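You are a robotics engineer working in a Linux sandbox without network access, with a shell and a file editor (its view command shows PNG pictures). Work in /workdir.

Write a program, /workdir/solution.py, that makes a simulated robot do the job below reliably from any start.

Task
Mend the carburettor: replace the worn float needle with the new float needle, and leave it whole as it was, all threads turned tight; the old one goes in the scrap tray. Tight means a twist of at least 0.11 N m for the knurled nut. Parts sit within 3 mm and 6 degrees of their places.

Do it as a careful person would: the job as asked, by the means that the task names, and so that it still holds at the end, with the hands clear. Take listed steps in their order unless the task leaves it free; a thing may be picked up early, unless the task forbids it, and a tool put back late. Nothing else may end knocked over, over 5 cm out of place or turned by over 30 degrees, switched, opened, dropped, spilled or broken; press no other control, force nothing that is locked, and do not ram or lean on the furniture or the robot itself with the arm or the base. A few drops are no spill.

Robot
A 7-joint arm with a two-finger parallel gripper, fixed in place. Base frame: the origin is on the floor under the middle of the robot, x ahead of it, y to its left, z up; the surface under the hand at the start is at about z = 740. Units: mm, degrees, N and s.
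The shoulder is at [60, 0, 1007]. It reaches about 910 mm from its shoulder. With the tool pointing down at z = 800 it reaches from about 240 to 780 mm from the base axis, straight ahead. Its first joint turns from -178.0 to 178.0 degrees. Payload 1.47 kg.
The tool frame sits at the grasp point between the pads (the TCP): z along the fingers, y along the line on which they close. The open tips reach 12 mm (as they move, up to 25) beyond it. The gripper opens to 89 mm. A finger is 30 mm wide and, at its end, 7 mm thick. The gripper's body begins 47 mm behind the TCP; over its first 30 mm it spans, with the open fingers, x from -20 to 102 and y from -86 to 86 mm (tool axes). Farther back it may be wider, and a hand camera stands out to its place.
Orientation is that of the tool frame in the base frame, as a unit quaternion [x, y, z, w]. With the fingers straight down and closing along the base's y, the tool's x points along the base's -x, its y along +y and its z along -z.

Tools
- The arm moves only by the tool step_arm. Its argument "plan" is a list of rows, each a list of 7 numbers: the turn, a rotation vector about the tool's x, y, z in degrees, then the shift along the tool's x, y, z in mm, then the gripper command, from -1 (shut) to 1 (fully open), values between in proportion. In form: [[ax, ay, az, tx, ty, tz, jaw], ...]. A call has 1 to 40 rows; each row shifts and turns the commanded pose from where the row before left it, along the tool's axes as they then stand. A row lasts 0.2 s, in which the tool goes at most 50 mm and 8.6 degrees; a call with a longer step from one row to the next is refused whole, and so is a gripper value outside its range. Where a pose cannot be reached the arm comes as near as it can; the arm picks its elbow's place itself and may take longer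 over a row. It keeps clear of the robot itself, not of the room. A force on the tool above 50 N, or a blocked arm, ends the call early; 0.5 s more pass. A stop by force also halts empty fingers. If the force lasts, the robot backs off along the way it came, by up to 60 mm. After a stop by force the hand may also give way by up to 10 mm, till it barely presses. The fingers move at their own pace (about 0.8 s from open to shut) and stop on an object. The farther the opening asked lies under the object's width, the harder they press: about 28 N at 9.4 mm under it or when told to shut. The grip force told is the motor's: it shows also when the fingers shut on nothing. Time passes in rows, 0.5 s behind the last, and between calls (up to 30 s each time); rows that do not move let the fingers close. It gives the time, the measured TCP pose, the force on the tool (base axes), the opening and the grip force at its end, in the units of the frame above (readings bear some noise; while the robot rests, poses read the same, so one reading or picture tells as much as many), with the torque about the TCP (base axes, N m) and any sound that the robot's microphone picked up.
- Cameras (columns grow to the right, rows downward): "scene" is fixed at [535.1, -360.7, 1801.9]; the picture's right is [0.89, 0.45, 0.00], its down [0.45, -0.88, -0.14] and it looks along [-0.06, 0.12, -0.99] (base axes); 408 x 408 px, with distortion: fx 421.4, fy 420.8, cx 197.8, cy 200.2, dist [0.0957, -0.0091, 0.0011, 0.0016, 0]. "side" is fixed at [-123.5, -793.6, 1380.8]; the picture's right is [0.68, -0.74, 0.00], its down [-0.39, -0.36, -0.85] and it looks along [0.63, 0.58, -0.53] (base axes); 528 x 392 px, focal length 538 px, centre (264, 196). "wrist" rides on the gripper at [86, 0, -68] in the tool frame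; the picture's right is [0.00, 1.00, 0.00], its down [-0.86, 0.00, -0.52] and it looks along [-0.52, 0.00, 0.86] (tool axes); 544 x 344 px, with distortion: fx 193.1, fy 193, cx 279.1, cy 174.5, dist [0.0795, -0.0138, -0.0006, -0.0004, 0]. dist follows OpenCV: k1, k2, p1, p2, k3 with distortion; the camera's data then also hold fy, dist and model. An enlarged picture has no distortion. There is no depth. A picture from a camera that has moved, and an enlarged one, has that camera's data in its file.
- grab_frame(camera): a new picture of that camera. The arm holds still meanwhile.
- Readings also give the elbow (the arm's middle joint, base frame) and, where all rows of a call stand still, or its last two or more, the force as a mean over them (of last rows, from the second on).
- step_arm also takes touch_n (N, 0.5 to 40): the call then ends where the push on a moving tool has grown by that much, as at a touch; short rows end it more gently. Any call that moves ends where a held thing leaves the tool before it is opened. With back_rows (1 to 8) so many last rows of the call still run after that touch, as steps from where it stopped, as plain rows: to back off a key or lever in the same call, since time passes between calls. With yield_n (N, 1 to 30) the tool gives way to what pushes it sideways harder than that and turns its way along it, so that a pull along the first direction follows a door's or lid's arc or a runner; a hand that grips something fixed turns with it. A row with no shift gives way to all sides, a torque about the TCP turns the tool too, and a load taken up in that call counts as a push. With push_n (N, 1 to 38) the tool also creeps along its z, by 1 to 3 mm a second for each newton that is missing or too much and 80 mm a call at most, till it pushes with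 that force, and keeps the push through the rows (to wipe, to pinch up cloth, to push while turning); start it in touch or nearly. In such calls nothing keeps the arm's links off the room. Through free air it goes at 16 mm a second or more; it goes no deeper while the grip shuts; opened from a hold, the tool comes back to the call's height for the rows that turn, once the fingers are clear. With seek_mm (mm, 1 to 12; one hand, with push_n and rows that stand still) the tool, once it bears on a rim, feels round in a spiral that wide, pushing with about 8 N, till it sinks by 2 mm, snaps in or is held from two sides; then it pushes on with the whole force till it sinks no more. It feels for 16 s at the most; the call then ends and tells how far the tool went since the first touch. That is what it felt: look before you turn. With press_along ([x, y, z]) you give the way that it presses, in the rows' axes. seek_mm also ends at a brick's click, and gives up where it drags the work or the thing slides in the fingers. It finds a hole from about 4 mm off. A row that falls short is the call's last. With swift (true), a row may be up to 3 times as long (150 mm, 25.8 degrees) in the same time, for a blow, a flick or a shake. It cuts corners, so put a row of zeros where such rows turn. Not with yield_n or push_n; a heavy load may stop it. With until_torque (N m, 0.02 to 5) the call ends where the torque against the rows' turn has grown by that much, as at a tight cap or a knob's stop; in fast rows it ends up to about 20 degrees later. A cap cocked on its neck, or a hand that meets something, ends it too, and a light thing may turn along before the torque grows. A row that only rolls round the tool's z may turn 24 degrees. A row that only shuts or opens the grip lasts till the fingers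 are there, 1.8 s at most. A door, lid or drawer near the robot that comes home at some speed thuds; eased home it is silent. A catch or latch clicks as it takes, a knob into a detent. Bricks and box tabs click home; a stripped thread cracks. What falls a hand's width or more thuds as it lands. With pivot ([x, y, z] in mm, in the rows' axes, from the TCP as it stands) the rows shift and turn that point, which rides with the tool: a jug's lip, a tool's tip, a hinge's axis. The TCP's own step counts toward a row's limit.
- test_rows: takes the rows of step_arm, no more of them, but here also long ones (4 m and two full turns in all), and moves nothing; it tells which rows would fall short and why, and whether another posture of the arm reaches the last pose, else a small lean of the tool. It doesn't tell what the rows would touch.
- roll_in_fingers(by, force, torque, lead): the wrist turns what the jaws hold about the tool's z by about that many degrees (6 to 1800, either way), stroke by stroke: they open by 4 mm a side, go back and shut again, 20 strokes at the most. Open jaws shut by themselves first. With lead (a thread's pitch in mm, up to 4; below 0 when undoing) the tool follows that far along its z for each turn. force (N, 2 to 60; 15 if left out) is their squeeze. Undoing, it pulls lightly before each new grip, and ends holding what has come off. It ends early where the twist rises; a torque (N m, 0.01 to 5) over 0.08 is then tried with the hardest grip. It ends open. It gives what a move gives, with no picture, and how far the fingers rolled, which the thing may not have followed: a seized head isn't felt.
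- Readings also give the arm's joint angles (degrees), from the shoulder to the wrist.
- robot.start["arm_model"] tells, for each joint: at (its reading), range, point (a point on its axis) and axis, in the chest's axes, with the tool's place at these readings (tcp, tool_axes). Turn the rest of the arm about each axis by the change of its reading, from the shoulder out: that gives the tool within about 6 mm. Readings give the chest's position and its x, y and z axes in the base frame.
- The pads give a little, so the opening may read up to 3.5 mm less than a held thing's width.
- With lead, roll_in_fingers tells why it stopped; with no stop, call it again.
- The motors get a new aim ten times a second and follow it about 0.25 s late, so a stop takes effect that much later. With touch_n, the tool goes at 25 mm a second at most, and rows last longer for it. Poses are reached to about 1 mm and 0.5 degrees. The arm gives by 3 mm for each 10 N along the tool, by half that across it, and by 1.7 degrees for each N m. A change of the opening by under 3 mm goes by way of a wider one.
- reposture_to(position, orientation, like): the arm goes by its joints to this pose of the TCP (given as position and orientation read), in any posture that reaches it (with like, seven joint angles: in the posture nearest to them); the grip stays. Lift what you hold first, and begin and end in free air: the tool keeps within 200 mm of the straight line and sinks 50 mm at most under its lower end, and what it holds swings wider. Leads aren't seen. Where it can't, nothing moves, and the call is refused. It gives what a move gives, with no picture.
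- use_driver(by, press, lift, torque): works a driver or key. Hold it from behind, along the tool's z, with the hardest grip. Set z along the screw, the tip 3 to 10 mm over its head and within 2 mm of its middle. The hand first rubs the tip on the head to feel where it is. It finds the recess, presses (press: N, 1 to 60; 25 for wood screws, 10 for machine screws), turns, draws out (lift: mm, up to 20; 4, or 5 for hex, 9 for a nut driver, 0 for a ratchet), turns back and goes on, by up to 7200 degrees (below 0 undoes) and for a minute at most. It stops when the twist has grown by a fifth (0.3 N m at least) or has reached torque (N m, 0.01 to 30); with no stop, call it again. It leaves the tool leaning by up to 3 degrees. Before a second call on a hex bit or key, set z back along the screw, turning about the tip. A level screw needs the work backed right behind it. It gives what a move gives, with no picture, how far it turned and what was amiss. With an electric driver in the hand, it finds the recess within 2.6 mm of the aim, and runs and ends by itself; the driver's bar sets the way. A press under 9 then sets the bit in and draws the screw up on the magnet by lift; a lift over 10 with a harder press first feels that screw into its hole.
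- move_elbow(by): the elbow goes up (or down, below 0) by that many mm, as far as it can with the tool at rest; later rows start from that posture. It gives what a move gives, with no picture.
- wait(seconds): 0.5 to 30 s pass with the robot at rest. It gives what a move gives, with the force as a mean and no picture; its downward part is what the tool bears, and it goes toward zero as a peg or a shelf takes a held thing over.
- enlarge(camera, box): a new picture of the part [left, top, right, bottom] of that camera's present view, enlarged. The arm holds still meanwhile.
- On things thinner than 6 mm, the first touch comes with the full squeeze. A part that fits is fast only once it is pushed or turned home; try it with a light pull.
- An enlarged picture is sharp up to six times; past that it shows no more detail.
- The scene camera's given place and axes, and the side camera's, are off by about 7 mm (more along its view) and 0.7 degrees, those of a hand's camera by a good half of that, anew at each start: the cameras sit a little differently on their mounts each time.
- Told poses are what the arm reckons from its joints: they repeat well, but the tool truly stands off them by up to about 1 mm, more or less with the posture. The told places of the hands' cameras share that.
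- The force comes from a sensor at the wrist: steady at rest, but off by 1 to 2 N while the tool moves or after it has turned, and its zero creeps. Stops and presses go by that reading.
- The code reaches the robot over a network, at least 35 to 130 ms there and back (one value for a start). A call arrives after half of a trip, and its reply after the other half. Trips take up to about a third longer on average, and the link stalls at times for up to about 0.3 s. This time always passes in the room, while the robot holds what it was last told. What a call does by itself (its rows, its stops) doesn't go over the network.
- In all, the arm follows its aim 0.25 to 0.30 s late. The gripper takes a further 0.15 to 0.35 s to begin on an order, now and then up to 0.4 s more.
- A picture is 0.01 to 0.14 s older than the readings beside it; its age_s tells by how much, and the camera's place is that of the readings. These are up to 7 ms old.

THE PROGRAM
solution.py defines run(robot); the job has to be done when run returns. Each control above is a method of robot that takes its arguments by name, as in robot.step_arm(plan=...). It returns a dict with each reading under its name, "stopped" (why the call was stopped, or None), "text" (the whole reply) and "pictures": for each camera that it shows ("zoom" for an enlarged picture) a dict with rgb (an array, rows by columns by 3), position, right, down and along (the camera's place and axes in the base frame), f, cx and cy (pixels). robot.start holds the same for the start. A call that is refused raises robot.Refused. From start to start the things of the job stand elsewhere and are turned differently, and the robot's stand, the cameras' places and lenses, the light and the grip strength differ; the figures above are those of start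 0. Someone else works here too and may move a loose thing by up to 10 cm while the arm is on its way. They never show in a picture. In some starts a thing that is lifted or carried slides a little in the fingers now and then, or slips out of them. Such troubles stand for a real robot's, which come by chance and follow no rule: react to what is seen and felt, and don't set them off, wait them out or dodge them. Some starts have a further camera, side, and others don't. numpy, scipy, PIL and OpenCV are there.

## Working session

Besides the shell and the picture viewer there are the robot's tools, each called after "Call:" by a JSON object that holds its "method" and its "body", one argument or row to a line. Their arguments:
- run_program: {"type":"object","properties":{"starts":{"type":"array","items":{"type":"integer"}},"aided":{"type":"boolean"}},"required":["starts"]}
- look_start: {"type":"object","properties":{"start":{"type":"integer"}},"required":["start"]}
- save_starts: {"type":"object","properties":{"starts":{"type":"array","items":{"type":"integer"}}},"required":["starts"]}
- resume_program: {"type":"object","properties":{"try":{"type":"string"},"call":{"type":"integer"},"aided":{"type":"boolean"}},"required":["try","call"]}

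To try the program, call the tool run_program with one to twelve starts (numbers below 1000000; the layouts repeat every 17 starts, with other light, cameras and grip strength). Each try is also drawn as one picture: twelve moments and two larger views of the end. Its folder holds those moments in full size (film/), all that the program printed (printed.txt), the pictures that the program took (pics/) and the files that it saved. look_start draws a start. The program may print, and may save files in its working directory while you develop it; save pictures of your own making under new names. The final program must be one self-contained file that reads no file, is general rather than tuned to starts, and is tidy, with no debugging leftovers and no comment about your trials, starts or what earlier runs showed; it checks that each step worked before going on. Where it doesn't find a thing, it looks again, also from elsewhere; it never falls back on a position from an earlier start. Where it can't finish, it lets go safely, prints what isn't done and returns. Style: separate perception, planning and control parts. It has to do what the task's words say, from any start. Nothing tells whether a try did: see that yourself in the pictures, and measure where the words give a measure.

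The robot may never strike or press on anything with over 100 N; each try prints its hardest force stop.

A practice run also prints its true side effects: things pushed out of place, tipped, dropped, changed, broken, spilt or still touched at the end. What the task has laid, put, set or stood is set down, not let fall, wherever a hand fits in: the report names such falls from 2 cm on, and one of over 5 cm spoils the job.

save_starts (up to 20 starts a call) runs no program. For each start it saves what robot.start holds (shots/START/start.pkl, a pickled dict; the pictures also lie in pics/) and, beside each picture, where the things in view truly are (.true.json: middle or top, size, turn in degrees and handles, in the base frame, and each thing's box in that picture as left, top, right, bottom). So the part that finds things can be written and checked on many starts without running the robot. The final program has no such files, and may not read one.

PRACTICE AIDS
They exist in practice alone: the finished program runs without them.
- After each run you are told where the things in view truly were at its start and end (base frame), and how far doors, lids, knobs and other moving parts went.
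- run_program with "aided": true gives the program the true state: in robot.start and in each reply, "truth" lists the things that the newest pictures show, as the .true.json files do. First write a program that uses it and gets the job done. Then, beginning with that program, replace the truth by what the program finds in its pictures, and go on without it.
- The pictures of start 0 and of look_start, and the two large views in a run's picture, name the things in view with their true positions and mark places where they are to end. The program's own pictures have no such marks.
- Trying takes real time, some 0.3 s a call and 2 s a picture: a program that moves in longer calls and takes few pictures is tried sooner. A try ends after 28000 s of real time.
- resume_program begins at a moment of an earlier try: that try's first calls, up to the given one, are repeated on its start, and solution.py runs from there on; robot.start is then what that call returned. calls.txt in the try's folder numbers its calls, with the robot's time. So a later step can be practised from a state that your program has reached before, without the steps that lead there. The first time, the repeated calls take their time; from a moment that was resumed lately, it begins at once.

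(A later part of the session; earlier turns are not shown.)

Call:
{"method": "run_program", "body": {
  "starts": [2,4],
  "aided": true
}}

```text
start 2: the program ran to its end; ended at 394 s after 193 calls; force stops 0; side effects: none; picture: runs/018_start2/film.png
truly, at the start (base frame, mm): new float needle middle [459.0, 144.0, 743.0], turned 106.0 degrees; float chamber middle [455.0, -85.0, 829.0], turned -90.0 degrees; knurled nut middle [455.0, -85.0, 854.0], turned -90.0 degrees; carb scrap top [425.0, -285.0, 744.0], turned -90.0 degrees; scrap tray middle [425.0, -285.0, 752.0], turned -90.0 degrees; carburettor leaflet middle [597.0, -386.0, 873.0], turned -91.0 degrees
truly, at the end (base frame, mm): new float needle middle [552.0, -170.0, 743.0], turned 116.0 degrees; float chamber middle [591.0, -55.0, 757.0], turned -120.0 degrees; knurled nut middle [426.0, 67.0, 747.0], turned 101.0 degrees; worn float needle middle [426.0, -280.0, 754.0], turned -121.0 degrees; carb scrap top [425.0, -285.0, 744.0], turned -90.0 degrees; needle block middle [505.0, 85.0, 750.0], turned -90.0 degrees
t123] spot new needle 0.29 [ 336.  -191.3    0.4] y90 up1.00 | 0.17 [-181.8   20.5    0.4] y90 up1.00 | 0.16 [ 189.7 -190.     0.4] y90 up1.00
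[71 t131] spot new needle 0.19 [ 486.5 -191.8    0.4] y90 up1.00 | 0.19 [-127.    19.     0.4] y90 up1.00 | 0.18 [486.8  39.2   0.4] y90 up1.00
[76 t140] spot new needle 0.80 [-536.2 -132.5    0.4] y90 up1.00 | 0.70 [-536.    20.4    0.4] y90 up1.00 | 0.68 [-536.9  173.3    0.4] y90 up1.00
[78 t151] recognise new needle 0.58 [-550.  -133.4    0.4] y90 up1.00 err [-134.2  526.6 -105. ]
[145 t288] undo done
[147 t292] held_pose nut 0.74 shift [0.5 0.1 0.3] rot [ 0.  -2.4  0. ] err [-0.6 -0.1 -0.2]
[151 t299] put nut [-150.   -30.     0.4] y180 up1.00 yaw 180 tilt 0 short -0.6
[156 t310] take chamber yaw -180 tilt 0 op 58.1
[158 t313] held_pose chamber 0.56 shift [-1.4  0.1  0.8] rot [ 0.  -0.1  0.1] err [-0.7  0.  -0.9]
[162 t320] put chamber [-30.  135.    0.4] y150 up1.00 yaw 150 tilt 0 short -0.0
[167 t332] take float yaw -180 tilt 0 op 44.8
[169 t336] held_pose float 0.55 shift [-0.9 -0.   0.5] rot [0.  0.6 0. ] 
[173 t343] put float [-225.   -60.     0.4] y-30 up1.00 yaw 150 tilt 0 short -0.2
[178 t357] take worn needle yaw 0 tilt 0 op 6.8
[180 t361] held_pose worn needle 0.50 shift [0.6 0.1 0.4] rot [-0.  -0.2 -0. ] err [ 0.1  0.2 -1.2]
[184 t368] put worn needle [195.4 -28.2   4.4] y-30 up1.00 yaw -30 tilt 0 short -0.3
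[189 t385] recognise new needle 0.52 [-548.6 -144.9    0.4] y90 up1.00 err [-242.7  634.2    7. ]
[193 t394] RAISE in take Mishap('the fingers have not closed on the new needle')
[193 t394] .py", line 1337, in do
    self.fit(part)
    ~~~~~~~~^^^^^^
  File "solution.py", line 1318, in fit
    self.handler.carry_out(thing, next_move(room, thing, pose, self.arm.yaw, thing.twins(room.home(thing))[:2 if thing is CHAMBER else 1], True))
    ~~~~~~~~~~~~~~~~~~~~~~^^^^^^^^^^^^^^^^^^^^^^^^^^^^^^^^^^^^^^^^^^^^^^^^^^^^^^^^^^^^^^^^^^^^^^^^^^^^^^^^^^^^^^^^^^^^^^^^^^^^^^^^^^^^^^^^^^^^^^^
  File "solution.py", line 1236, in carry_out
    self.take(thing, move.source, move.grip)
    ~~~~~~~~~^^^^^^^^^^^^^^^^^^^^^^^^^^^^^^^
  File "solution.py", line 1399, in g
    try: r=f(*a,**k)
           ~^^^^^^^^
  File "solution.py", line 1203, in take
    self.squeeze(thing, grip.width)
    ~~~~~~~~~~~~^^^^^^^^^^^^^^^^^^^
  File "solution.py", line 1190, in squeeze
    raise Mishap(f"the fingers have not closed on the {thing.name}")
<run_path>.Mishap: the fingers have not closed on the new needle

[193 t394] END cpu 42

start 4: the program ran to its end; ended at 334 s after 164 calls; force stops 0; side effects: carb needle worn is still touched; picture: runs/018_start4/film.png
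truly, at the start (base frame, mm): new float needle middle [414.0, -184.0, 743.0], turned -89.0 degrees; float chamber middle [455.0, -85.0, 829.0], turned -90.0 degrees; knurled nut middle [455.0, -85.0, 854.0], turned -90.0 degrees; carb scrap top [425.0, -285.0, 744.0], turned -90.0 degrees; scrap tray middle [425.0, -285.0, 752.0], turned -90.0 degrees; carburettor leaflet middle [591.0, -412.0, 873.0], turned -89.0 degrees
truly, at the end (base frame, mm): new float needle middle [501.0, 54.0, 763.0], turned -15.0 degrees; twin float middle [394.0, 140.0, 752.0], turned -120.0 degrees; float chamber middle [590.0, -54.0, 757.0], turned -120.0 degrees; knurled nut middle [425.0, 67.0, 747.0], turned 102.0 degrees; carb scrap top [425.0, -285.0, 744.0], turned -90.0 degrees; scrap tray middle [425.0, -285.0, 752.0], turned -90.0 degrees; needle block middle [505.0, 85.0, 750.0], turned -90.0 degrees; carburettor leaflet middle [591.0, -412.0, 873.0], turned -89.0 degrees
 [ 0. -1. -0.] err [-0.4  0.7  0.8]
[46 t91] put new needle [-24.    0.  105.1] y0 up1.00 yaw 0 tilt 90 short -1.0
[48 t96] recognise new needle 0.21 [  1.7  22.9 105.1] y90 up1.00 err [ 22.6 -24.4   0.8]
[53 t102] spot new needle 0.25 [112.1 197.7  -0.4] y90 up1.00 | 0.20 [-135.2   17.4   -0.4] y90 up1.00 | 0.15 [-128.3   71.2   -0.4] y90 up1.00
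[58 t109] spot new needle 0.21 [-131.3   16.8   -0.4] y90 up1.00 | 0.20 [-177.5   17.    -0.4] y90 up1.00 | 0.15 [-123.3   71.7   -0.4] y90 up1.00
[63 t117] spot new needle 0.74 [-537.  -133.6   -0.4] y90 up1.00 | 0.73 [-535.2   19.3   -0.4] y90 up1.00 | 0.71 [-534.4  172.2   -0.4] y90 up1.00
[65 t128] recognise new needle 0.61 [-550.9 -131.6   -0.4] y90 up1.00 err [-134.6  527.5 -104.7]
[132 t267] undo done
[134 t270] held_pose nut 0.74 shift [1.  0.  0.5] rot [-0.  -2.3 -0. ] err [-0.1 -0.5 -0.1]
[138 t277] put nut [-150.   -30.    -0.4] y180 up1.00 yaw 180 tilt 0 short -0.1
[143 t288] take chamber yaw -180 tilt 0 op 58.0
[145 t292] held_pose chamber 0.55 shift [-0.7  0.1  1.4] rot [-0.1 -0.8  0.2] err [-0.5 -0.6 -0.3]
[149 t298] put chamber [-30.  135.   -0.4] y150 up1.00 yaw 150 tilt 0 short 0.4
[154 t310] take float yaw -180 tilt 0 op 44.8
[156 t314] held_pose float 0.57 shift [-0.1 -0.   1.1] rot [ 0.  -0.2 -0.1] 
[160 t321] put float [-225.   -60.    -0.4] y-30 up1.00 yaw 150 tilt 0 short 0.6
[164 t334] step_arm STOPPED: stopped in row 1: the held thing left the tool; the commanded pose is now the measured one
[164 t334] RAISE in take Mishap('the fingers have not closed on the worn needle')
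[164 t334] cent call last):
  File "solution.py", line 1430, in run
    try: _run(robot)
         ~~~~^^^^^^^
  File "solution.py", line 1345, in run
    Job(robot).do()
    ~~~~~~~~~~~~~^^
  File "solution.py", line 1334, in do
    self.handler.carry_out(WORN_NEEDLE, choose_move(room, WORN_NEEDLE, grips, places))
    ~~~~~~~~~~~~~~~~~~~~~~^^^^^^^^^^^^^^^^^^^^^^^^^^^^^^^^^^^^^^^^^^^^^^^^^^^^^^^^^^^^
  File "solution.py", line 1236, in carry_out
    self.take(thing, move.source, move.grip)
    ~~~~~~~~~^^^^^^^^^^^^^^^^^^^^^^^^^^^^^^^
  File "solution.py", line 1399, in g
    try: r=f(*a,**k)
           ~^^^^^^^^
  File "solution.py", line 1203, in take
    self.squeeze(thing, grip.width)
    ~~~~~~~~~~~~^^^^^^^^^^^^^^^^^^^
  File "solution.py", line 1190, in squeeze
    raise Mishap(f"the fingers have not closed on the {thing.name}")
<run_path>.Mishap: the fingers have not closed on the worn needle

[164 t334] END cpu 36
```

```bash
cd /workdir && wc -l src/*.py && cat src/00_head.py src/10_geometry.py src/20_parts.py
```

```text
   24 src/00_head.py
  113 src/10_geometry.py
   17 src/20_parts.py
   58 src/22_shapes.py
   81 src/24_things.py
  114 src/30_perception.py
  100 src/31_plan.py
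  123 src/32_outline.py
  145 src/40_planning.py
   76 src/42_routes.py
   93 src/44_moves.py
   98 src/50_control.py
  138 src/52_scout.py
  107 src/54_handler.py
   58 src/60_job.py
 1345 total
"""Replace the worn float needle of the carburettor.

The file has five parts: geometry, what is known about the parts, perception, planning, control, and
then the job itself.  Lengths are in mm and angles in degrees; a pose is a 4 x 4 matrix.
"""
from collections import namedtuple
from dataclasses import dataclass, replace
from functools import cached_property, lru_cache
from itertools import chain, islice, product

import cv2
import numpy as np
from scipy.spatial import ConvexHull
from scipy.spatial.transform import Rotation


class Trouble(Exception):
    """A step could not be done."""


class Mishap(Trouble):
    """Something went wrong that a fresh look and another try may mend."""


# ======================================================================================================
# Geometry
# ======================================================================================================

def wrap(angle, period=360.0):
    return (angle + period / 2) % period - period / 2


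def rigid(rotation=np.eye(3), position=(0, 0, 0)):
    pose = np.eye(4)
    pose[:3, :3] = rotation
    pose[:3, 3] = position
    return pose


def shift(x=0.0, y=0.0, z=0.0):
    return rigid(position=(x, y, z))


def turn(axis, angle):
    return rigid(Rotation.from_euler(axis, angle, degrees=True).as_matrix())


def upright(position, yaw=0.0):
    return shift(*position) @ turn("z", yaw)


def inverse(pose):
    return rigid(pose[:3, :3].T, -pose[:3, :3].T @ pose[:3, 3])


def carry(pose, points):
    return np.asarray(points, float) @ pose[:3, :3].T + pose[:3, 3]


def place_of(pose):
    return pose[:3, 3].copy()


def bearing(vector):
    return float(np.degrees(np.arctan2(vector[1], vector[0])))


def yaw_of(pose):
    return bearing(pose[:3, 0])


def angle_between(one, other):
    return float(np.degrees(Rotation.from_matrix(one[:3, :3].T @ other[:3, :3]).magnitude()))


def distance(one, other):
    return float(np.linalg.norm(one[:3, 3] - other[:3, 3]))


def between(one, other, share):
    """The pose that lies this share of the way from one to the other."""
    step = inverse(one) @ other
    twist = Rotation.from_matrix(step[:3, :3]).as_rotvec()
    return one @ rigid(Rotation.from_rotvec(share * twist).as_matrix(), share * step[:3, 3])


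def hand_pose(position, yaw, tilt=0.0):
    """The tool pointing down, its camera side toward `yaw`; a positive tilt raises the camera."""
    return upright(position, yaw) @ turn("x", 180) @ turn("y", tilt)


def hand_angles(pose):
    """Yaw and tilt of a hand whose fingers close along a level line."""
    yaw = bearing(pose[:3, 1]) + 90
    return wrap(yaw), float(np.degrees(np.arctan2(pose[2, 0], -pose[2, 2])))


def box(x, y, z):
    """Corners of a box, from its range along each axis."""
    return np.array(list(product(x, y, z)), float)


def rounded(x, y, z, radius, count=6):
    """Corners of a box whose upright edges are rounded."""
    points = []
    for quarter, (cx, cy) in enumerate([(x[1], y[1]), (x[0], y[1]), (x[0], y[0]), (x[1], y[0])]):
        middle = np.radians(90 * quarter + 45)
        centre = np.array([cx, cy]) - radius * np.sign([np.cos(middle), np.sin(middle)])
        for angle in np.radians(90 * quarter + np.linspace(0, 90, count)):
            points += [[*(centre + radius * np.array([np.cos(angle), np.sin(angle)])), h] for h in z]
    return np.array(points)


def lathed(*profile, at=(0, 0), count=32):
    """Corners of an upright round solid, from pairs of radius and height."""
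    angles = np.linspace(0, 2 * np.pi, count, endpoint=False)
    return np.array([[at[0] + r * np.cos(a), at[1] + r * np.sin(a), h] for r, h in profile for a in angles])


def skin(corners, spacing):
    """Points spread over the faces of the box round these corners."""
    low, high = corners.min(0), corners.max(0)
    axes = [np.linspace(a, b, max(2, int(np.ceil((b - a) / spacing)) + 1)) for a, b in zip(low, high)]
    grid = np.stack(np.meshgrid(*axes), -1).reshape(-1, 3)
    return grid[(np.isclose(grid, low) | np.isclose(grid, high)).any(1)]


def pebble(x, y, z, radius):
    """Corners of a box with all its edges rounded."""
    rings = []
    for angle in np.radians([0, 30, 60, 90]):
        inset, rise = radius * (1 - np.cos(angle)), radius * (1 - np.sin(angle))
        rings.append(rounded((x[0] + inset, x[1] - inset), (y[0] + inset, y[1] - inset),
                             (z[0] + rise, z[1] - rise), radius - inset, 4))
    return np.vstack(rings)


# ======================================================================================================
# The parts and the hand
# ======================================================================================================
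# Each thing has its origin under its middle.  The carburettor's lies on the bench under the stud, with
# x toward its mouth; chamber and float have the same axes when they are fitted.

BENCH = 740.0
SHOULDER = np.array([60.0, 0.0, 1007.0])
FULL_OPENING = 89.0
UPRIGHT = np.eye(4)


def tip_reach(opening):
    """How far the finger tips reach beyond the TCP: they swing on 55 mm links."""
    return float(np.sqrt(55.0 ** 2 - (opening / 2 - 9.0) ** 2) - 30.0)
```

```bash
cd /workdir && cat src/22_shapes.py src/24_things.py
```

```text
# What the cameras look for: convex solids and flat marks, each with a cue and a material.  A cue weighs
# the logarithms of red, green and blue so that the sum is higher inside the outline than outside; ANY
# takes every edge.  A material's tint is the logarithm of red and of blue over green, less the bench's.
WARM, RED, BLUE = (5, 0, -5), (12, -12, 0), (-5, 0, 5)
DARK, LIGHT, ANY = (-1.5, -1.5, -1.5), (1.5, 1.5, 1.5), (0, 0, 0)
BENCH_TINT = (-0.15, -0.22)
TINTS = dict(bench=(0, 0), blue=(-0.02, 0.33), grey=(0.2, 0.06), cream=(0.27, -0.19), brass=(0.39, -0.64),
             brown=(0.46, -0.18), red=(0.9, 0.1))
Solid = namedtuple("Solid", "corners cue material facing", defaults=(None, 0))


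def mark(corners, cue, facing=1, material=None):
    """A flat outline that shows only from above (facing 1) or only from below (-1)."""
    return Solid(corners, cue, material, facing)


def moved(pose, solids):
    return [solid._replace(corners=carry(pose, solid.corners)) for solid in solids]


def mirrored(solids):
    return solids + [solid._replace(corners=solid.corners * (1, -1, 1)) for solid in solids]


def finger_shape(opening, cue=None):
    half, tip = opening / 2, tip_reach(opening)

    def slab(width, inner, outer, start, end, radius):
        flat = rounded((-width, width), (tip - start, tip - end), (half + inner, half + outer), radius, 4)
        return flat[:, [0, 2, 1]]

    return mirrored([Solid(slab(14.5, 0, 2.5, 33, 1.4, 2.2), cue), Solid(slab(16, 2, 6.9, 35, 0.7, 2.7), cue),
                     Solid(slab(8, 6, 13.9, 45, 10.7, 1), cue), Solid(slab(17, -2, 30, 70, 29, 1), None)])


def needle_shape(cue, body, tip):
    return [Solid(lathed((0.9, 0), (2.7, 2.8)), cue, tip),
            Solid(lathed((2.7, 2.8), (3.5, 4.4), (3.5, 16.8), (2.0, 17.7)), cue, body),
            Solid(lathed((2.0, 17.7), (2.0, 20.1)), cue, body)]


NUT_SHAPE = [Solid(lathed((10.9, 4.2), (10.9, 13.2), (10.2, 14.0)), WARM, "brass")]
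CHAMBER_TOP = [mark(rounded((-35, 35), (-29, 29), (33.1,), 7), ANY, material="grey")]
CHAMBER_SHAPE = [Solid(rounded((-35, 35), (-29, 29), (0, 33.1), 7), ANY, "grey"), *CHAMBER_TOP,
                 mark(lathed((7.5, 35)), ANY), mark(rounded((-33, 33), (-27, 27), (0,), 5.5), DARK, -1)]
FLOAT_SHAPE = mirrored([Solid(pebble((-24.7, 9), (8.1, 22.5), (0.2, 23.8), 4.3), WARM, "cream"),
                        Solid(box((6.4, 26.3), (8.1, 10), (20.6, 22.7)), WARM, "brass"),
                        Solid(box((24.3, 26.3), (8.1, 10), (8.3, 22.7)), WARM)]) + [
    Solid(box((10.9, 21.3), (-9, 9), (21.1, 22.1)), WARM, "brass"),
    Solid(lathed((1.2, -16), (1.2, 16), at=(25.3, 8.3), count=12)[:, [0, 2, 1]], LIGHT)]
NEW_NEEDLE_SHAPE = needle_shape(RED, "grey", "red") + [mark(lathed((3.5, 16.8)), LIGHT)]
WORN_NEEDLE_SHAPE = needle_shape(RED, "brown", "brown")
BODY_SHAPE = [Solid(box((-74.5, 54.7), (-40, 40), (0, 6)), BLUE, "blue"),
              Solid(box((-55.3, -50.3), (-30, 30), (5, 66)), BLUE),
              Solid(box((-50, 52), (-18, 18), (32, 68)), None, "grey"),
              Solid(rounded((-37, 37), (-31, 31), (66, 72), 7), None)]
CARB_SHAPE = BODY_SHAPE + moved(shift(z=72), CHAMBER_TOP) + moved(shift(z=107), NUT_SHAPE)

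# How the hand may hold a part.  A grip has the hand's pose in the part's frame.  A pinch is a line of the
# part along which the fingers can close, and the points of its sides that they can take.
Grip = namedtuple("Grip", "frame width gap")
Pinch = namedtuple("Pinch", "axis width points")


@dataclass(eq=False)
class Thing:
    name: str
    bulk: list                  # convex solids that the hand keeps clear of
    shape: list = ()
    period: float = 180.0       # a turn about its z by this much leaves it the same
    tumbles: tuple = ()         # turns from upright after which it can also rest
    grips: tuple = ()           # for taking it off the carburettor and fitting it
    pinches: tuple = ()         # for any other move
    home: np.ndarray = None     # its place on the carburettor
    draw: float = 15.0          # how far it rises to come clear of that place

    @cached_property
    def corners(self):
        return np.vstack(self.bulk)

    @cached_property
    def middle(self):
        return (self.corners.min(0) + self.corners.max(0)) / 2

    @cached_property
    def radius(self):
        return float(np.linalg.norm(self.corners - self.middle, axis=1).max())

    @cached_property
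    def rests(self):
        """Its poses at rest over a point of a level surface, upright first."""
        drops = [(*carry(tumble, self.middle)[:2], carry(tumble, self.corners)[:, 2].min()) for tumble in self.tumbles]
        return [UPRIGHT] + [shift(*-np.array(drop)) @ tumble for drop, tumble in zip(drops, self.tumbles)]

    def twins(self, pose):
        """The poses that cannot be told from this one."""
        return [pose @ turn("z", angle) for angle in np.arange(0, 360, self.period)]


def from_above(position, yaws, width, gap):
    return [Grip(hand_pose(position, yaw), width, gap) for yaw in yaws]


X, Y, Z = np.eye(3)
ON_SIDE, ON_END, ON_HEAD = turn("x", 90), turn("y", 90), turn("y", 180)

NUT = Thing("nut", [lathed((11, 0), (11, 14), count=12)], NUT_SHAPE, 15, (ON_END, ON_HEAD),
            grips=from_above((0, 0, 27), [0], 22, 34), home=shift(z=107), draw=16,
            pinches=[Pinch(Y, 22, [(0, 0, 9)]), Pinch(Z, 14, [(0, 0, 7)])])
CHAMBER = Thing("chamber", [box((-35, 35), (-29, 29), (0, 35))], CHAMBER_SHAPE, 180, (ON_SIDE, ON_END, ON_HEAD),
                grips=from_above((0, 0, 29), [0], 58, 74) + from_above((0, 0, 26), [90], 70, 84),
                home=shift(z=72), draw=50,
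                pinches=[Pinch(Y, 58, [(0, 0, z) for z in (17, 26, 8)]),
                         Pinch(X, 70, [(0, 0, z) for z in (17, 26, 8)])])
FLOAT = Thing("float", [box((-24.7, 26.5), (-22.5, 22.5), (0, 24))], FLOAT_SHAPE, 360,
              (ON_SIDE, turn("x", -90), ON_END, turn("y", -90), ON_HEAD),
              grips=from_above((-6, 0, 33), [0, 180], 45, 57), home=shift(z=72), draw=50,
              pinches=[Pinch(Y, 45, [(x, 0, 12) for x in (-7, 2, -17)]),
                       Pinch(Z, 24, [(-8, y, 12) for y in (-16, 16)])])
NEW_NEEDLE = Thing("new needle", [lathed((3.5, 0), (3.5, 20), count=12)], NEW_NEEDLE_SHAPE, 15, (ON_END, ON_HEAD),
                   grips=from_above((8, 0, 37.5), [0, 180], 7, 20), home=shift(16.1, 0, 72), draw=20,
                   pinches=[Pinch(Y, 7, [(0, 0, z) for z in (14, 10, 6)]), Pinch(Z, 20, [(0, 0, 10)])])
WORN_NEEDLE = replace(NEW_NEEDLE, name="worn needle", shape=WORN_NEEDLE_SHAPE,
                      grips=from_above((8, 0, 38.5), [0, 180], 7, 20))

CARB = Thing("carburettor", [box((-75, 55), (-40, 40), (0, 6)), box((-56, -40), (-31, 31), (0, 67)),
                             box((-45, 52), (-19, 19), (30, 69)), box((-20, 20), (-20, 20), (0, 32)),
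                             box((-38, 38), (-32, 32), (64, 72)), box((-33, 33), (-27, 27), (72, 78)),
                             box((-30, 25), (-43, 0), (40, 62)), lathed((5.5, 72), (5.5, 101), (3, 114), count=8)],
             CARB_SHAPE, 360)
BLOCK = Thing("needle block", [box((-35, 35), (-28, 28), (0, 20))],
              [Solid(box((-35, 35), (-28, 28), (0, 20)), RED, "brown")])
TRAY = Thing("scrap tray", [box((47 * s, 55 * s), (-43, 43), (0, 25)) for s in (-1, 1)]
             + [box((-55, 55), (35 * s, 43 * s), (0, 25)) for s in (-1, 1)],
             [Solid(rounded((-55, 55), (-42.5, 42.5), (25,), 13), WARM, "brass")])
LEAFLET = Thing("leaflet", [np.array([[x, y, z] for x in (-210, 210) for y, z in ((-97, 0), (97, 0), (0, 266))])])
WALL = Thing("wall", [box((-2000, 2000), (0, 300), (0, 1500))])
```

```bash
cd /workdir && cat src/30_perception.py src/31_plan.py src/32_outline.py
```

```text
# ======================================================================================================
# Perception
# ======================================================================================================

class View:
    """One picture, with the pose of the camera that took it."""

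    def __init__(self, picture, pose=None):
        axes = np.column_stack([picture["right"], picture["down"], picture["along"]])
        self.pose = rigid(axes, picture["position"]) if pose is None else pose
        self.rgb = np.asarray(picture["rgb"])
        self.size = np.array(self.rgb.shape[1::-1])
        self.focal = np.array([picture["f"], picture.get("fy", picture["f"])])
        self.centre = np.array([picture["cx"], picture["cy"]]) - 0.5
        self.dist = np.array(picture.get("dist", np.zeros(5)), float)
        self.hand, self.opening = None, None

    def project(self, points):
        local = (np.asarray(points, float) - self.pose[:3, 3]) @ self.pose[:3, :3]
        depth = np.maximum(local[..., 2], 1e-3)
        x, y = np.clip(local[..., 0] / depth, -2, 2), np.clip(local[..., 1] / depth, -1.5, 1.5)
        k1, k2, p1, p2, _ = self.dist
        r2 = x * x + y * y
        radial = 1 + k1 * r2 + k2 * r2 * r2
        return self.centre + self.focal * np.stack([x * radial + 2 * p1 * x * y + p2 * (r2 + 2 * x * x),
                                                    y * radial + 2 * p2 * x * y + p1 * (r2 + 2 * y * y)], -1)

    def shows(self, pixels, border=0):
        return ((pixels >= border) & (pixels <= self.size - 1 - border)).all(-1)

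    def lookup(self, image, pixels):
        """The image's values at these pixels."""
        at = np.clip(np.rint(pixels).astype(int), 0, self.size - 1)
        return image[at[..., 1], at[..., 0]]

    def mask(self, outlines, grow=0):
        """The pixels inside the convex hulls of these sets of pixels."""
        image = np.zeros(self.size[::-1], np.uint8)
        for pixels in outlines:
            cv2.fillConvexPoly(image, cv2.convexHull(np.rint(8 * pixels).astype(np.int32)), 1, shift=3)
        return cv2.dilate(image, np.ones((2 * grow + 1,) * 2, np.uint8)) > 0

    @cached_property
    def logs(self):
        """Logarithms of the colours: light and shade add the same to all three."""
        return np.log(cv2.GaussianBlur(self.rgb.astype(np.float32), (0, 0), 0.7) + 6)

    @cached_property
    def materials(self):
        """For each pixel, how much its tint looks like each material's; the bench gives the colour cast."""
        tints = self.logs[..., ::2] - self.logs[..., 1:2]
        sample, cast = tints[::4, ::4].reshape(-1, 2), np.array(BENCH_TINT)
        for radius in (0.12, 0.09, 0.07, 0.05):
            near = sample[np.linalg.norm(sample - cast, axis=1) < radius]
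            cast = (near.sum(0) + 0.02 * len(sample) * cast) / (len(near) + 0.02 * len(sample))
        gaps = np.linalg.norm(tints[:, :, None] - cast - np.array(list(TINTS.values())), axis=3)
        weights = np.exp(-gaps / 0.03) + 1e-30
        return (weights / weights.sum(2, keepdims=True)).astype(np.float32)

    @cached_property
    def hidden(self):
        """The pixels that the hand's own fingers cover."""
        if self.hand is None:
            return self.mask([])
        outlines = [self.project(carry(self.hand, solid.corners)) for solid in finger_shape(self.opening)]
        return self.mask(outlines, 3)

    def pixels_per_mm(self, point):
        return self.focal[0] / max((point - self.pose[:3, 3]) @ self.pose[:3, 2], 1.0)


class Eyes:
    """Takes pictures, and knows how the hand camera truly sits on the hand."""

    def __init__(self, robot, arm):
        self.robot, self.arm = robot, arm
        self.first = robot.start["pictures"]
        self.mount = inverse(arm.pose) @ View(self.first["wrist"]).pose

    def view_of(self, camera, picture):
        if camera != "wrist":
            return View(picture)
        view = View(picture, self.arm.pose @ self.mount)
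        view.hand, view.opening = self.arm.pose, self.arm.opening
        return view

    def picture(self, camera="wrist"):
        return self.view_of(camera, self.robot.grab_frame(camera=camera)["pictures"][camera])

    def close_up(self, point, radius, camera="wrist"):
        """An enlarged picture of what lies within `radius` of the point."""
        whole = self.view_of(camera, self.first[camera])
        corners = whole.project(point + radius * np.vstack([whole.pose[:3, :2].T, -whole.pose[:3, :2].T]))
        half = whole.size * np.clip(((corners.max(0) - corners.min(0)) / whole.size).max(), 1 / 6, 1) / 2
        centre = np.clip(whole.project(point), half, whole.size - half)
        window = [int(round(edge)) for edge in (*(centre - half), *(centre + half))]
        return self.view_of(camera, self.robot.enlarge(camera=camera, box=window)["pictures"]["zoom"])

    def calibrate(self):
        """Finds the hand camera's true place on the hand from its pictures of the fingers."""
        sights = []
        for opening in (8, 40, 70):
            self.arm.set_opening(opening)
            view = self.close_up(carry(self.arm.pose, (5, 0, 12)), max(22, 0.36 * opening + 12))
            view.hand = None
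            sights.append((view, moved(inverse(self.mount), finger_shape(self.arm.opening, DARK))))
        camera = sights[0][0].pose
        fit = fit_outline(sights, camera, (12, 12, 16, 0, 0, 0), camera[:3, :3])
        fit = fit_outline(sights, fit.pose, (1, 1, 1, 0.1, 0.1, 0.1), camera[:3, :3])
        if fit.support < 0.4:
            raise Mishap("the fingers do not show clearly")
        self.mount = self.mount @ inverse(fit.pose) @ camera


# ---- Searching the bench, seen from straight above ---------------------------------------------------

Match = namedtuple("Match", "pose score")


class Plan:
    """A square of the bench, with the materials that some views show over each of its cells."""

    def __init__(self, views, centre, radius, cell):
        ticks = np.arange(-radius, radius + cell / 2, cell)
        self.views, self.cell = views, cell
        self.grid = np.stack(np.meshgrid(centre[0] + ticks, centre[1] + ticks), -1)
        self.levels = {}

    def points(self, height):
        return np.dstack([self.grid, np.full(self.grid.shape[:2], height)])

    def layer(self, material, height):
        """How much the cells look like the material at this height; zero where no view shows them."""
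        height = round(height / self.cell) * self.cell
        if height not in self.levels:
            total, count = 0.0, 0
            for view in self.views:
                pixels = view.project(self.points(height))
                seen = (view.shows(pixels) & ~view.lookup(view.hidden, pixels))[..., None]
                total, count = total + seen * view.lookup(view.materials, pixels), count + seen
            self.levels[height] = (total / np.maximum(count, 1)).astype(np.float32)
        return self.levels[height][..., list(TINTS).index(material)]

    def stencil(self, outlines, half):
        """The cells round the origin that the outlines cover."""
        image = np.zeros((8 * half + 4,) * 2, np.uint8)
        for corners in outlines:
            cells = np.rint(8 * (4 * (corners[:, :2] / self.cell + half) + 1.5)).astype(np.int32)
            cv2.fillConvexPoly(image, cv2.convexHull(cells), 255, shift=3)
        return cv2.resize(image, (2 * half + 1,) * 2, interpolation=cv2.INTER_AREA).astype(np.float32) / 255

    def mean_under(self, stencil, layer):
        return cv2.filter2D(layer, -1, stencil / stencil.sum(), borderType=cv2.BORDER_CONSTANT)

    def likeness(self, solids, floor):
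        """For each cell, how much it looks as if the solids stood there, with free bench round them."""
        solids = sorted((solid for solid in solids if solid.material), key=lambda solid: -solid.corners[:, 2].max())
        extent = max(np.abs(solid.corners[:, :2]).max() for solid in solids)
        band = int(np.ceil(np.clip(extent / 3, 4, 14) / self.cell))
        half = int(extent / self.cell) + band + 2
        brush = cv2.getStructuringElement(cv2.MORPH_ELLIPSE, (2 * band + 1,) * 2)
        covered, scores = self.stencil([], half), []
        for material in dict.fromkeys(solid.material for solid in solids):
            own = [solid.corners for solid in solids if solid.material == material]
            inside = self.stencil(own, half)
            shown = inside * (1 - covered)
            if shown.sum() > 0.2 * inside.sum():
                layer = self.layer(material, floor + own[0][:, 2].max())
                scores.append(self.mean_under(shown, layer)
                              - self.mean_under(cv2.dilate(inside, brush) - inside, layer))
            covered = np.maximum(covered, inside)
        free = self.mean_under(cv2.dilate(covered, brush) - covered, self.layer("bench", floor))
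        return np.maximum(np.mean(scores, 0), 0) * (0.4 + 0.6 * free)

    def search(self, solids, attitudes, floor=BENCH, count=1, apart=25.0, allowed=True):
        """The places that look most like the solids in one of these attitudes, best first."""
        maps = np.array([self.likeness(moved(attitude, solids), floor) for attitude in attitudes])
        best, matches = maps.max(0) * allowed, []
        for _ in range(count):
            cell = np.unravel_index(best.argmax(), best.shape)
            attitude = attitudes[maps[:, cell[0], cell[1]].argmax()]
            matches.append(Match(shift(*self.grid[cell], floor) @ attitude, float(best[cell])))
            best = best * (np.linalg.norm(self.grid - self.grid[cell], axis=2) > apart)
        return matches

    def bench(self):
        """The bench as a strip: a pose on its middle line with y toward the wall, and its half width."""
        green = (self.layer("bench", BENCH) > 0.7).astype(np.uint8)
        cells = self.points(BENCH)[cv2.morphologyEx(green, cv2.MORPH_OPEN, np.ones((5, 5), np.uint8)) > 0]
        if not len(cells):
            raise Trouble("the bench is not to be seen")
        middle = cells.mean(0)
        frames = [upright(middle, bearing(middle) + yaw) for yaw in np.arange(-180.0, 0.0)]
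        spans = [np.percentile((cells - middle) @ frame[:3, 1], (0.2, 99.8)) for frame in frames]
        frame, span = min(zip(frames, spans), key=lambda pair: np.ptp(pair[1]))
        return frame @ shift(y=span.mean()), np.ptp(span) / 2

    def footprint(self, corners, attitudes, allowed):
        """Where a big thing stands of which only the near edges show: free bench ends at its outline."""
        half = int(np.linalg.norm(corners[:, :2], axis=1).max() / self.cell) + 5
        brush, free, maps = np.ones((7, 7), np.uint8), self.layer("bench", BENCH), []
        for attitude in attitudes:
            inside = self.stencil([carry(attitude, corners)], half)
            maps.append(self.mean_under(cv2.dilate(inside, brush) - inside, free) - self.mean_under(inside, free)
                        - self.mean_under(inside - cv2.erode(inside, brush), free))
        maps = np.array(maps) * allowed
        index, *cell = np.unravel_index(maps.argmax(), maps.shape)
        return Match(shift(*self.grid[tuple(cell)], BENCH) @ attitudes[index], float(maps.max()))


def all_round(rest=np.eye(4), step=15, span=360):
    return [turn("z", yaw) @ rest for yaw in np.arange(0, span, step)]


# ---- Fitting the outline of a known shape ------------------------------------------------------------

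Fit = namedtuple("Fit", "pose support")
Rim = namedtuple("Rim", "view points pixels normals cues weights")


def may_cover(solid, other):
    """Whether the other solid can hide a part of this one's outline."""
    above = (solid.facing * other.corners[:, 2]).min() >= solid.facing * solid.corners[0, 2]
    return other is not solid and not other.facing and above


def rim_of(view, solids, pose, spacing=5.0):
    """Visible points on the outlines of the solids, with their pixels and outward normals."""
    placed = [carry(pose, solid.corners) for solid in solids]
    drawn = [view.project(corners) for corners in placed]
    masks = [view.mask([pixels]) for pixels in drawn]
    eye = carry(inverse(pose), place_of(view.pose))
    found = [(np.zeros((0, 3)), np.zeros((0, 2)), np.zeros((0, 2)), np.zeros((0, 3)), np.zeros((0, 1)))]
    for solid, corners, pixels in zip(solids, placed, drawn):
        towards = eye - solid.corners[0]
        if solid.cue is None or solid.facing and solid.facing * towards[2] < 0.3 * np.linalg.norm(towards):
            continue
        order = cv2.convexHull(pixels.astype(np.float32), returnPoints=False)[:, 0]
        ring, flat = corners[np.r_[order, order[0]]], pixels[np.r_[order, order[0]]]
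        edges = np.diff(flat, axis=0)
        lengths = np.linalg.norm(edges, axis=1) + 1e-9
        ends = np.cumsum(lengths)
        marks = np.linspace(0, ends[-1], int(np.clip(ends[-1] / spacing, 16, 160)), endpoint=False) + 1e-3
        edge = np.searchsorted(ends, marks)
        share = (1 - (ends[edge] - marks) / lengths[edge])[:, None]
        points = ring[edge] * (1 - share) + ring[edge + 1] * share
        at = view.project(points)
        normals = edges[edge, ::-1] * (1, -1) / lengths[edge, None]
        normals *= np.sign(((at - at.mean(0)) * normals).sum())
        seen = view.shows(at, 2) & ~view.lookup(view.hidden, at)
        for other, mask in zip(solids, masks):
            if may_cover(solid, other):
                seen &= ~view.lookup(mask, at + 1.5 * normals)
        found.append((points[seen], at[seen], normals[seen], np.tile(solid.cue, (seen.sum(), 1)),
                      np.full((seen.sum(), 1), len(marks) ** -0.5)))
    return Rim(view, *map(np.vstack, zip(*found)))


def edge_strength(rim, reach, width):
    """For each rim point and each pixel along its normal: how well an edge of its kind shows (0 to 1)."""
    pad = int(3 * width) + 1
    offsets = np.arange(-reach - pad, reach + pad + 1)
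    at = (rim.pixels[:, None] + offsets[:, None] * rim.normals[:, None]).astype(np.float32)
    colours = cv2.remap(rim.view.logs, at[..., 0], at[..., 1], cv2.INTER_LINEAR, borderMode=cv2.BORDER_REPLICATE)
    taps = np.arange(-pad, pad + 1)
    kernel = -taps * np.exp(-0.5 * (taps / width) ** 2)
    steps = cv2.filter2D(colours, -1, (2 * kernel / np.abs(kernel).sum())[None])[:, pad:-pad]
    signed = np.einsum("nmc,nc->nm", steps, rim.cues)
    unsigned = np.linalg.norm(steps + 3 * (steps - steps.mean(2, keepdims=True)), axis=2) * 3
    strength = np.maximum(np.where(rim.cues.any(1)[:, None], signed, unsigned), 0)
    return strength / (1 + strength)


def fit_outline(sights, pose, spread, axes=np.eye(3)):
    """Moves a shape till its outline lies on edges of the pictures.

    sights are pairs of a view and solids; spread is how far the pose may be off along and about the axes.
    """
    spread = np.array(spread, float)
    random = np.random.default_rng(0)
    total = np.zeros(6)

    def nudge(amounts):
        step = amounts * spread
        spin = Rotation.from_rotvec(axes @ step[3:], degrees=True).as_matrix()
        return rigid(spin, place_of(pose) + axes @ step[:3] - spin @ place_of(pose))

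    for scale in (1.0, 0.5, 0.2, 0.0, 0.0, 0.0):
        rims = [rim for rim in (rim_of(view, solids, pose) for view, solids in sights) if len(rim.points)]
        if not rims:
            return Fit(pose, 0.0)
        slopes = np.vstack([np.column_stack([
            ((rim.view.project(carry(nudge(0.01 * unit), rim.points)) - rim.pixels) * rim.normals).sum(1) / 0.01
            for unit in np.eye(6)]) for rim in rims])
        reach = int(np.clip(scale * np.linalg.norm(slopes, axis=1).max(), 4, 90))
        strength = np.vstack([edge_strength(rim, reach, max(1.0, reach / 14)) for rim in rims])
        rows = np.arange(len(slopes))
        if scale:
            step = np.zeros(6)
            for size in scale * np.array([1.0, 0.4, 0.15]):
                tries = step + np.vstack([np.zeros(6), random.uniform(-size, size, (1200, 6))]) * (spread > 0)
                columns = np.clip(np.rint(tries @ slopes.T).astype(int) + reach, 0, 2 * reach)
                scores = strength[rows, columns].mean(1) - 0.01 * ((total + tries) ** 2).sum(1)
                step = tries[scores.argmax()]
        else:
            peak = 1 + (strength * np.exp(-0.5 * (np.arange(-reach, reach + 1) / 4) ** 2))[:, 1:-1].argmax(1)
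            left, middle, right = (strength[rows, peak + k] for k in (-1, 0, 1))
            gaps = peak - reach + np.clip((right - left) / np.maximum(4 * middle - 2 * left - 2 * right, 1e-6), -1, 1)
            weighted = slopes.T * (middle ** 2 / (1 + gaps ** 2))
            step = np.linalg.solve(weighted @ slopes + 2 * np.eye(6), weighted @ gaps - 2 * total)
        pose = nudge(step) @ pose
        total += step
    weights = np.vstack([rim.weights for rim in rims])[:, 0]
    return Fit(pose, float(np.average(strength[:, reach - 1:reach + 2].max(1), weights=weights)))


def attitudes_of(thing, rest, step=15):
    """The ways in which a thing can be turned while it rests like this."""
    span = thing.period if abs(rest[2, 2]) > 0.9 else 360
    return all_round(rest, step, span)


def recognise(views, thing, near, floor, free=lambda points: True):
    """The thing's likeliest pose at rest close to a point; the support counts colours and edges."""
    plan = Plan(views, near, 25 + 2 * thing.radius, thing.radius / 22)
    allowed, fits = free(plan.points(floor + 2)), []
    for rest in thing.rests:
        match = plan.search(thing.shape, attitudes_of(thing, rest), floor, allowed=allowed)[0]
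        if match.score > 0.15:
            slack = 2 + thing.radius / 15
            fit = fit_outline([(view, thing.shape) for view in views], match.pose, (slack, slack, 0.2, 0, 0, 10))
            fits.append(Fit(fit.pose, (match.score + fit.support) / 2))
    return max(fits, key=lambda fit: fit.support, default=Fit(None, 0.0))
```

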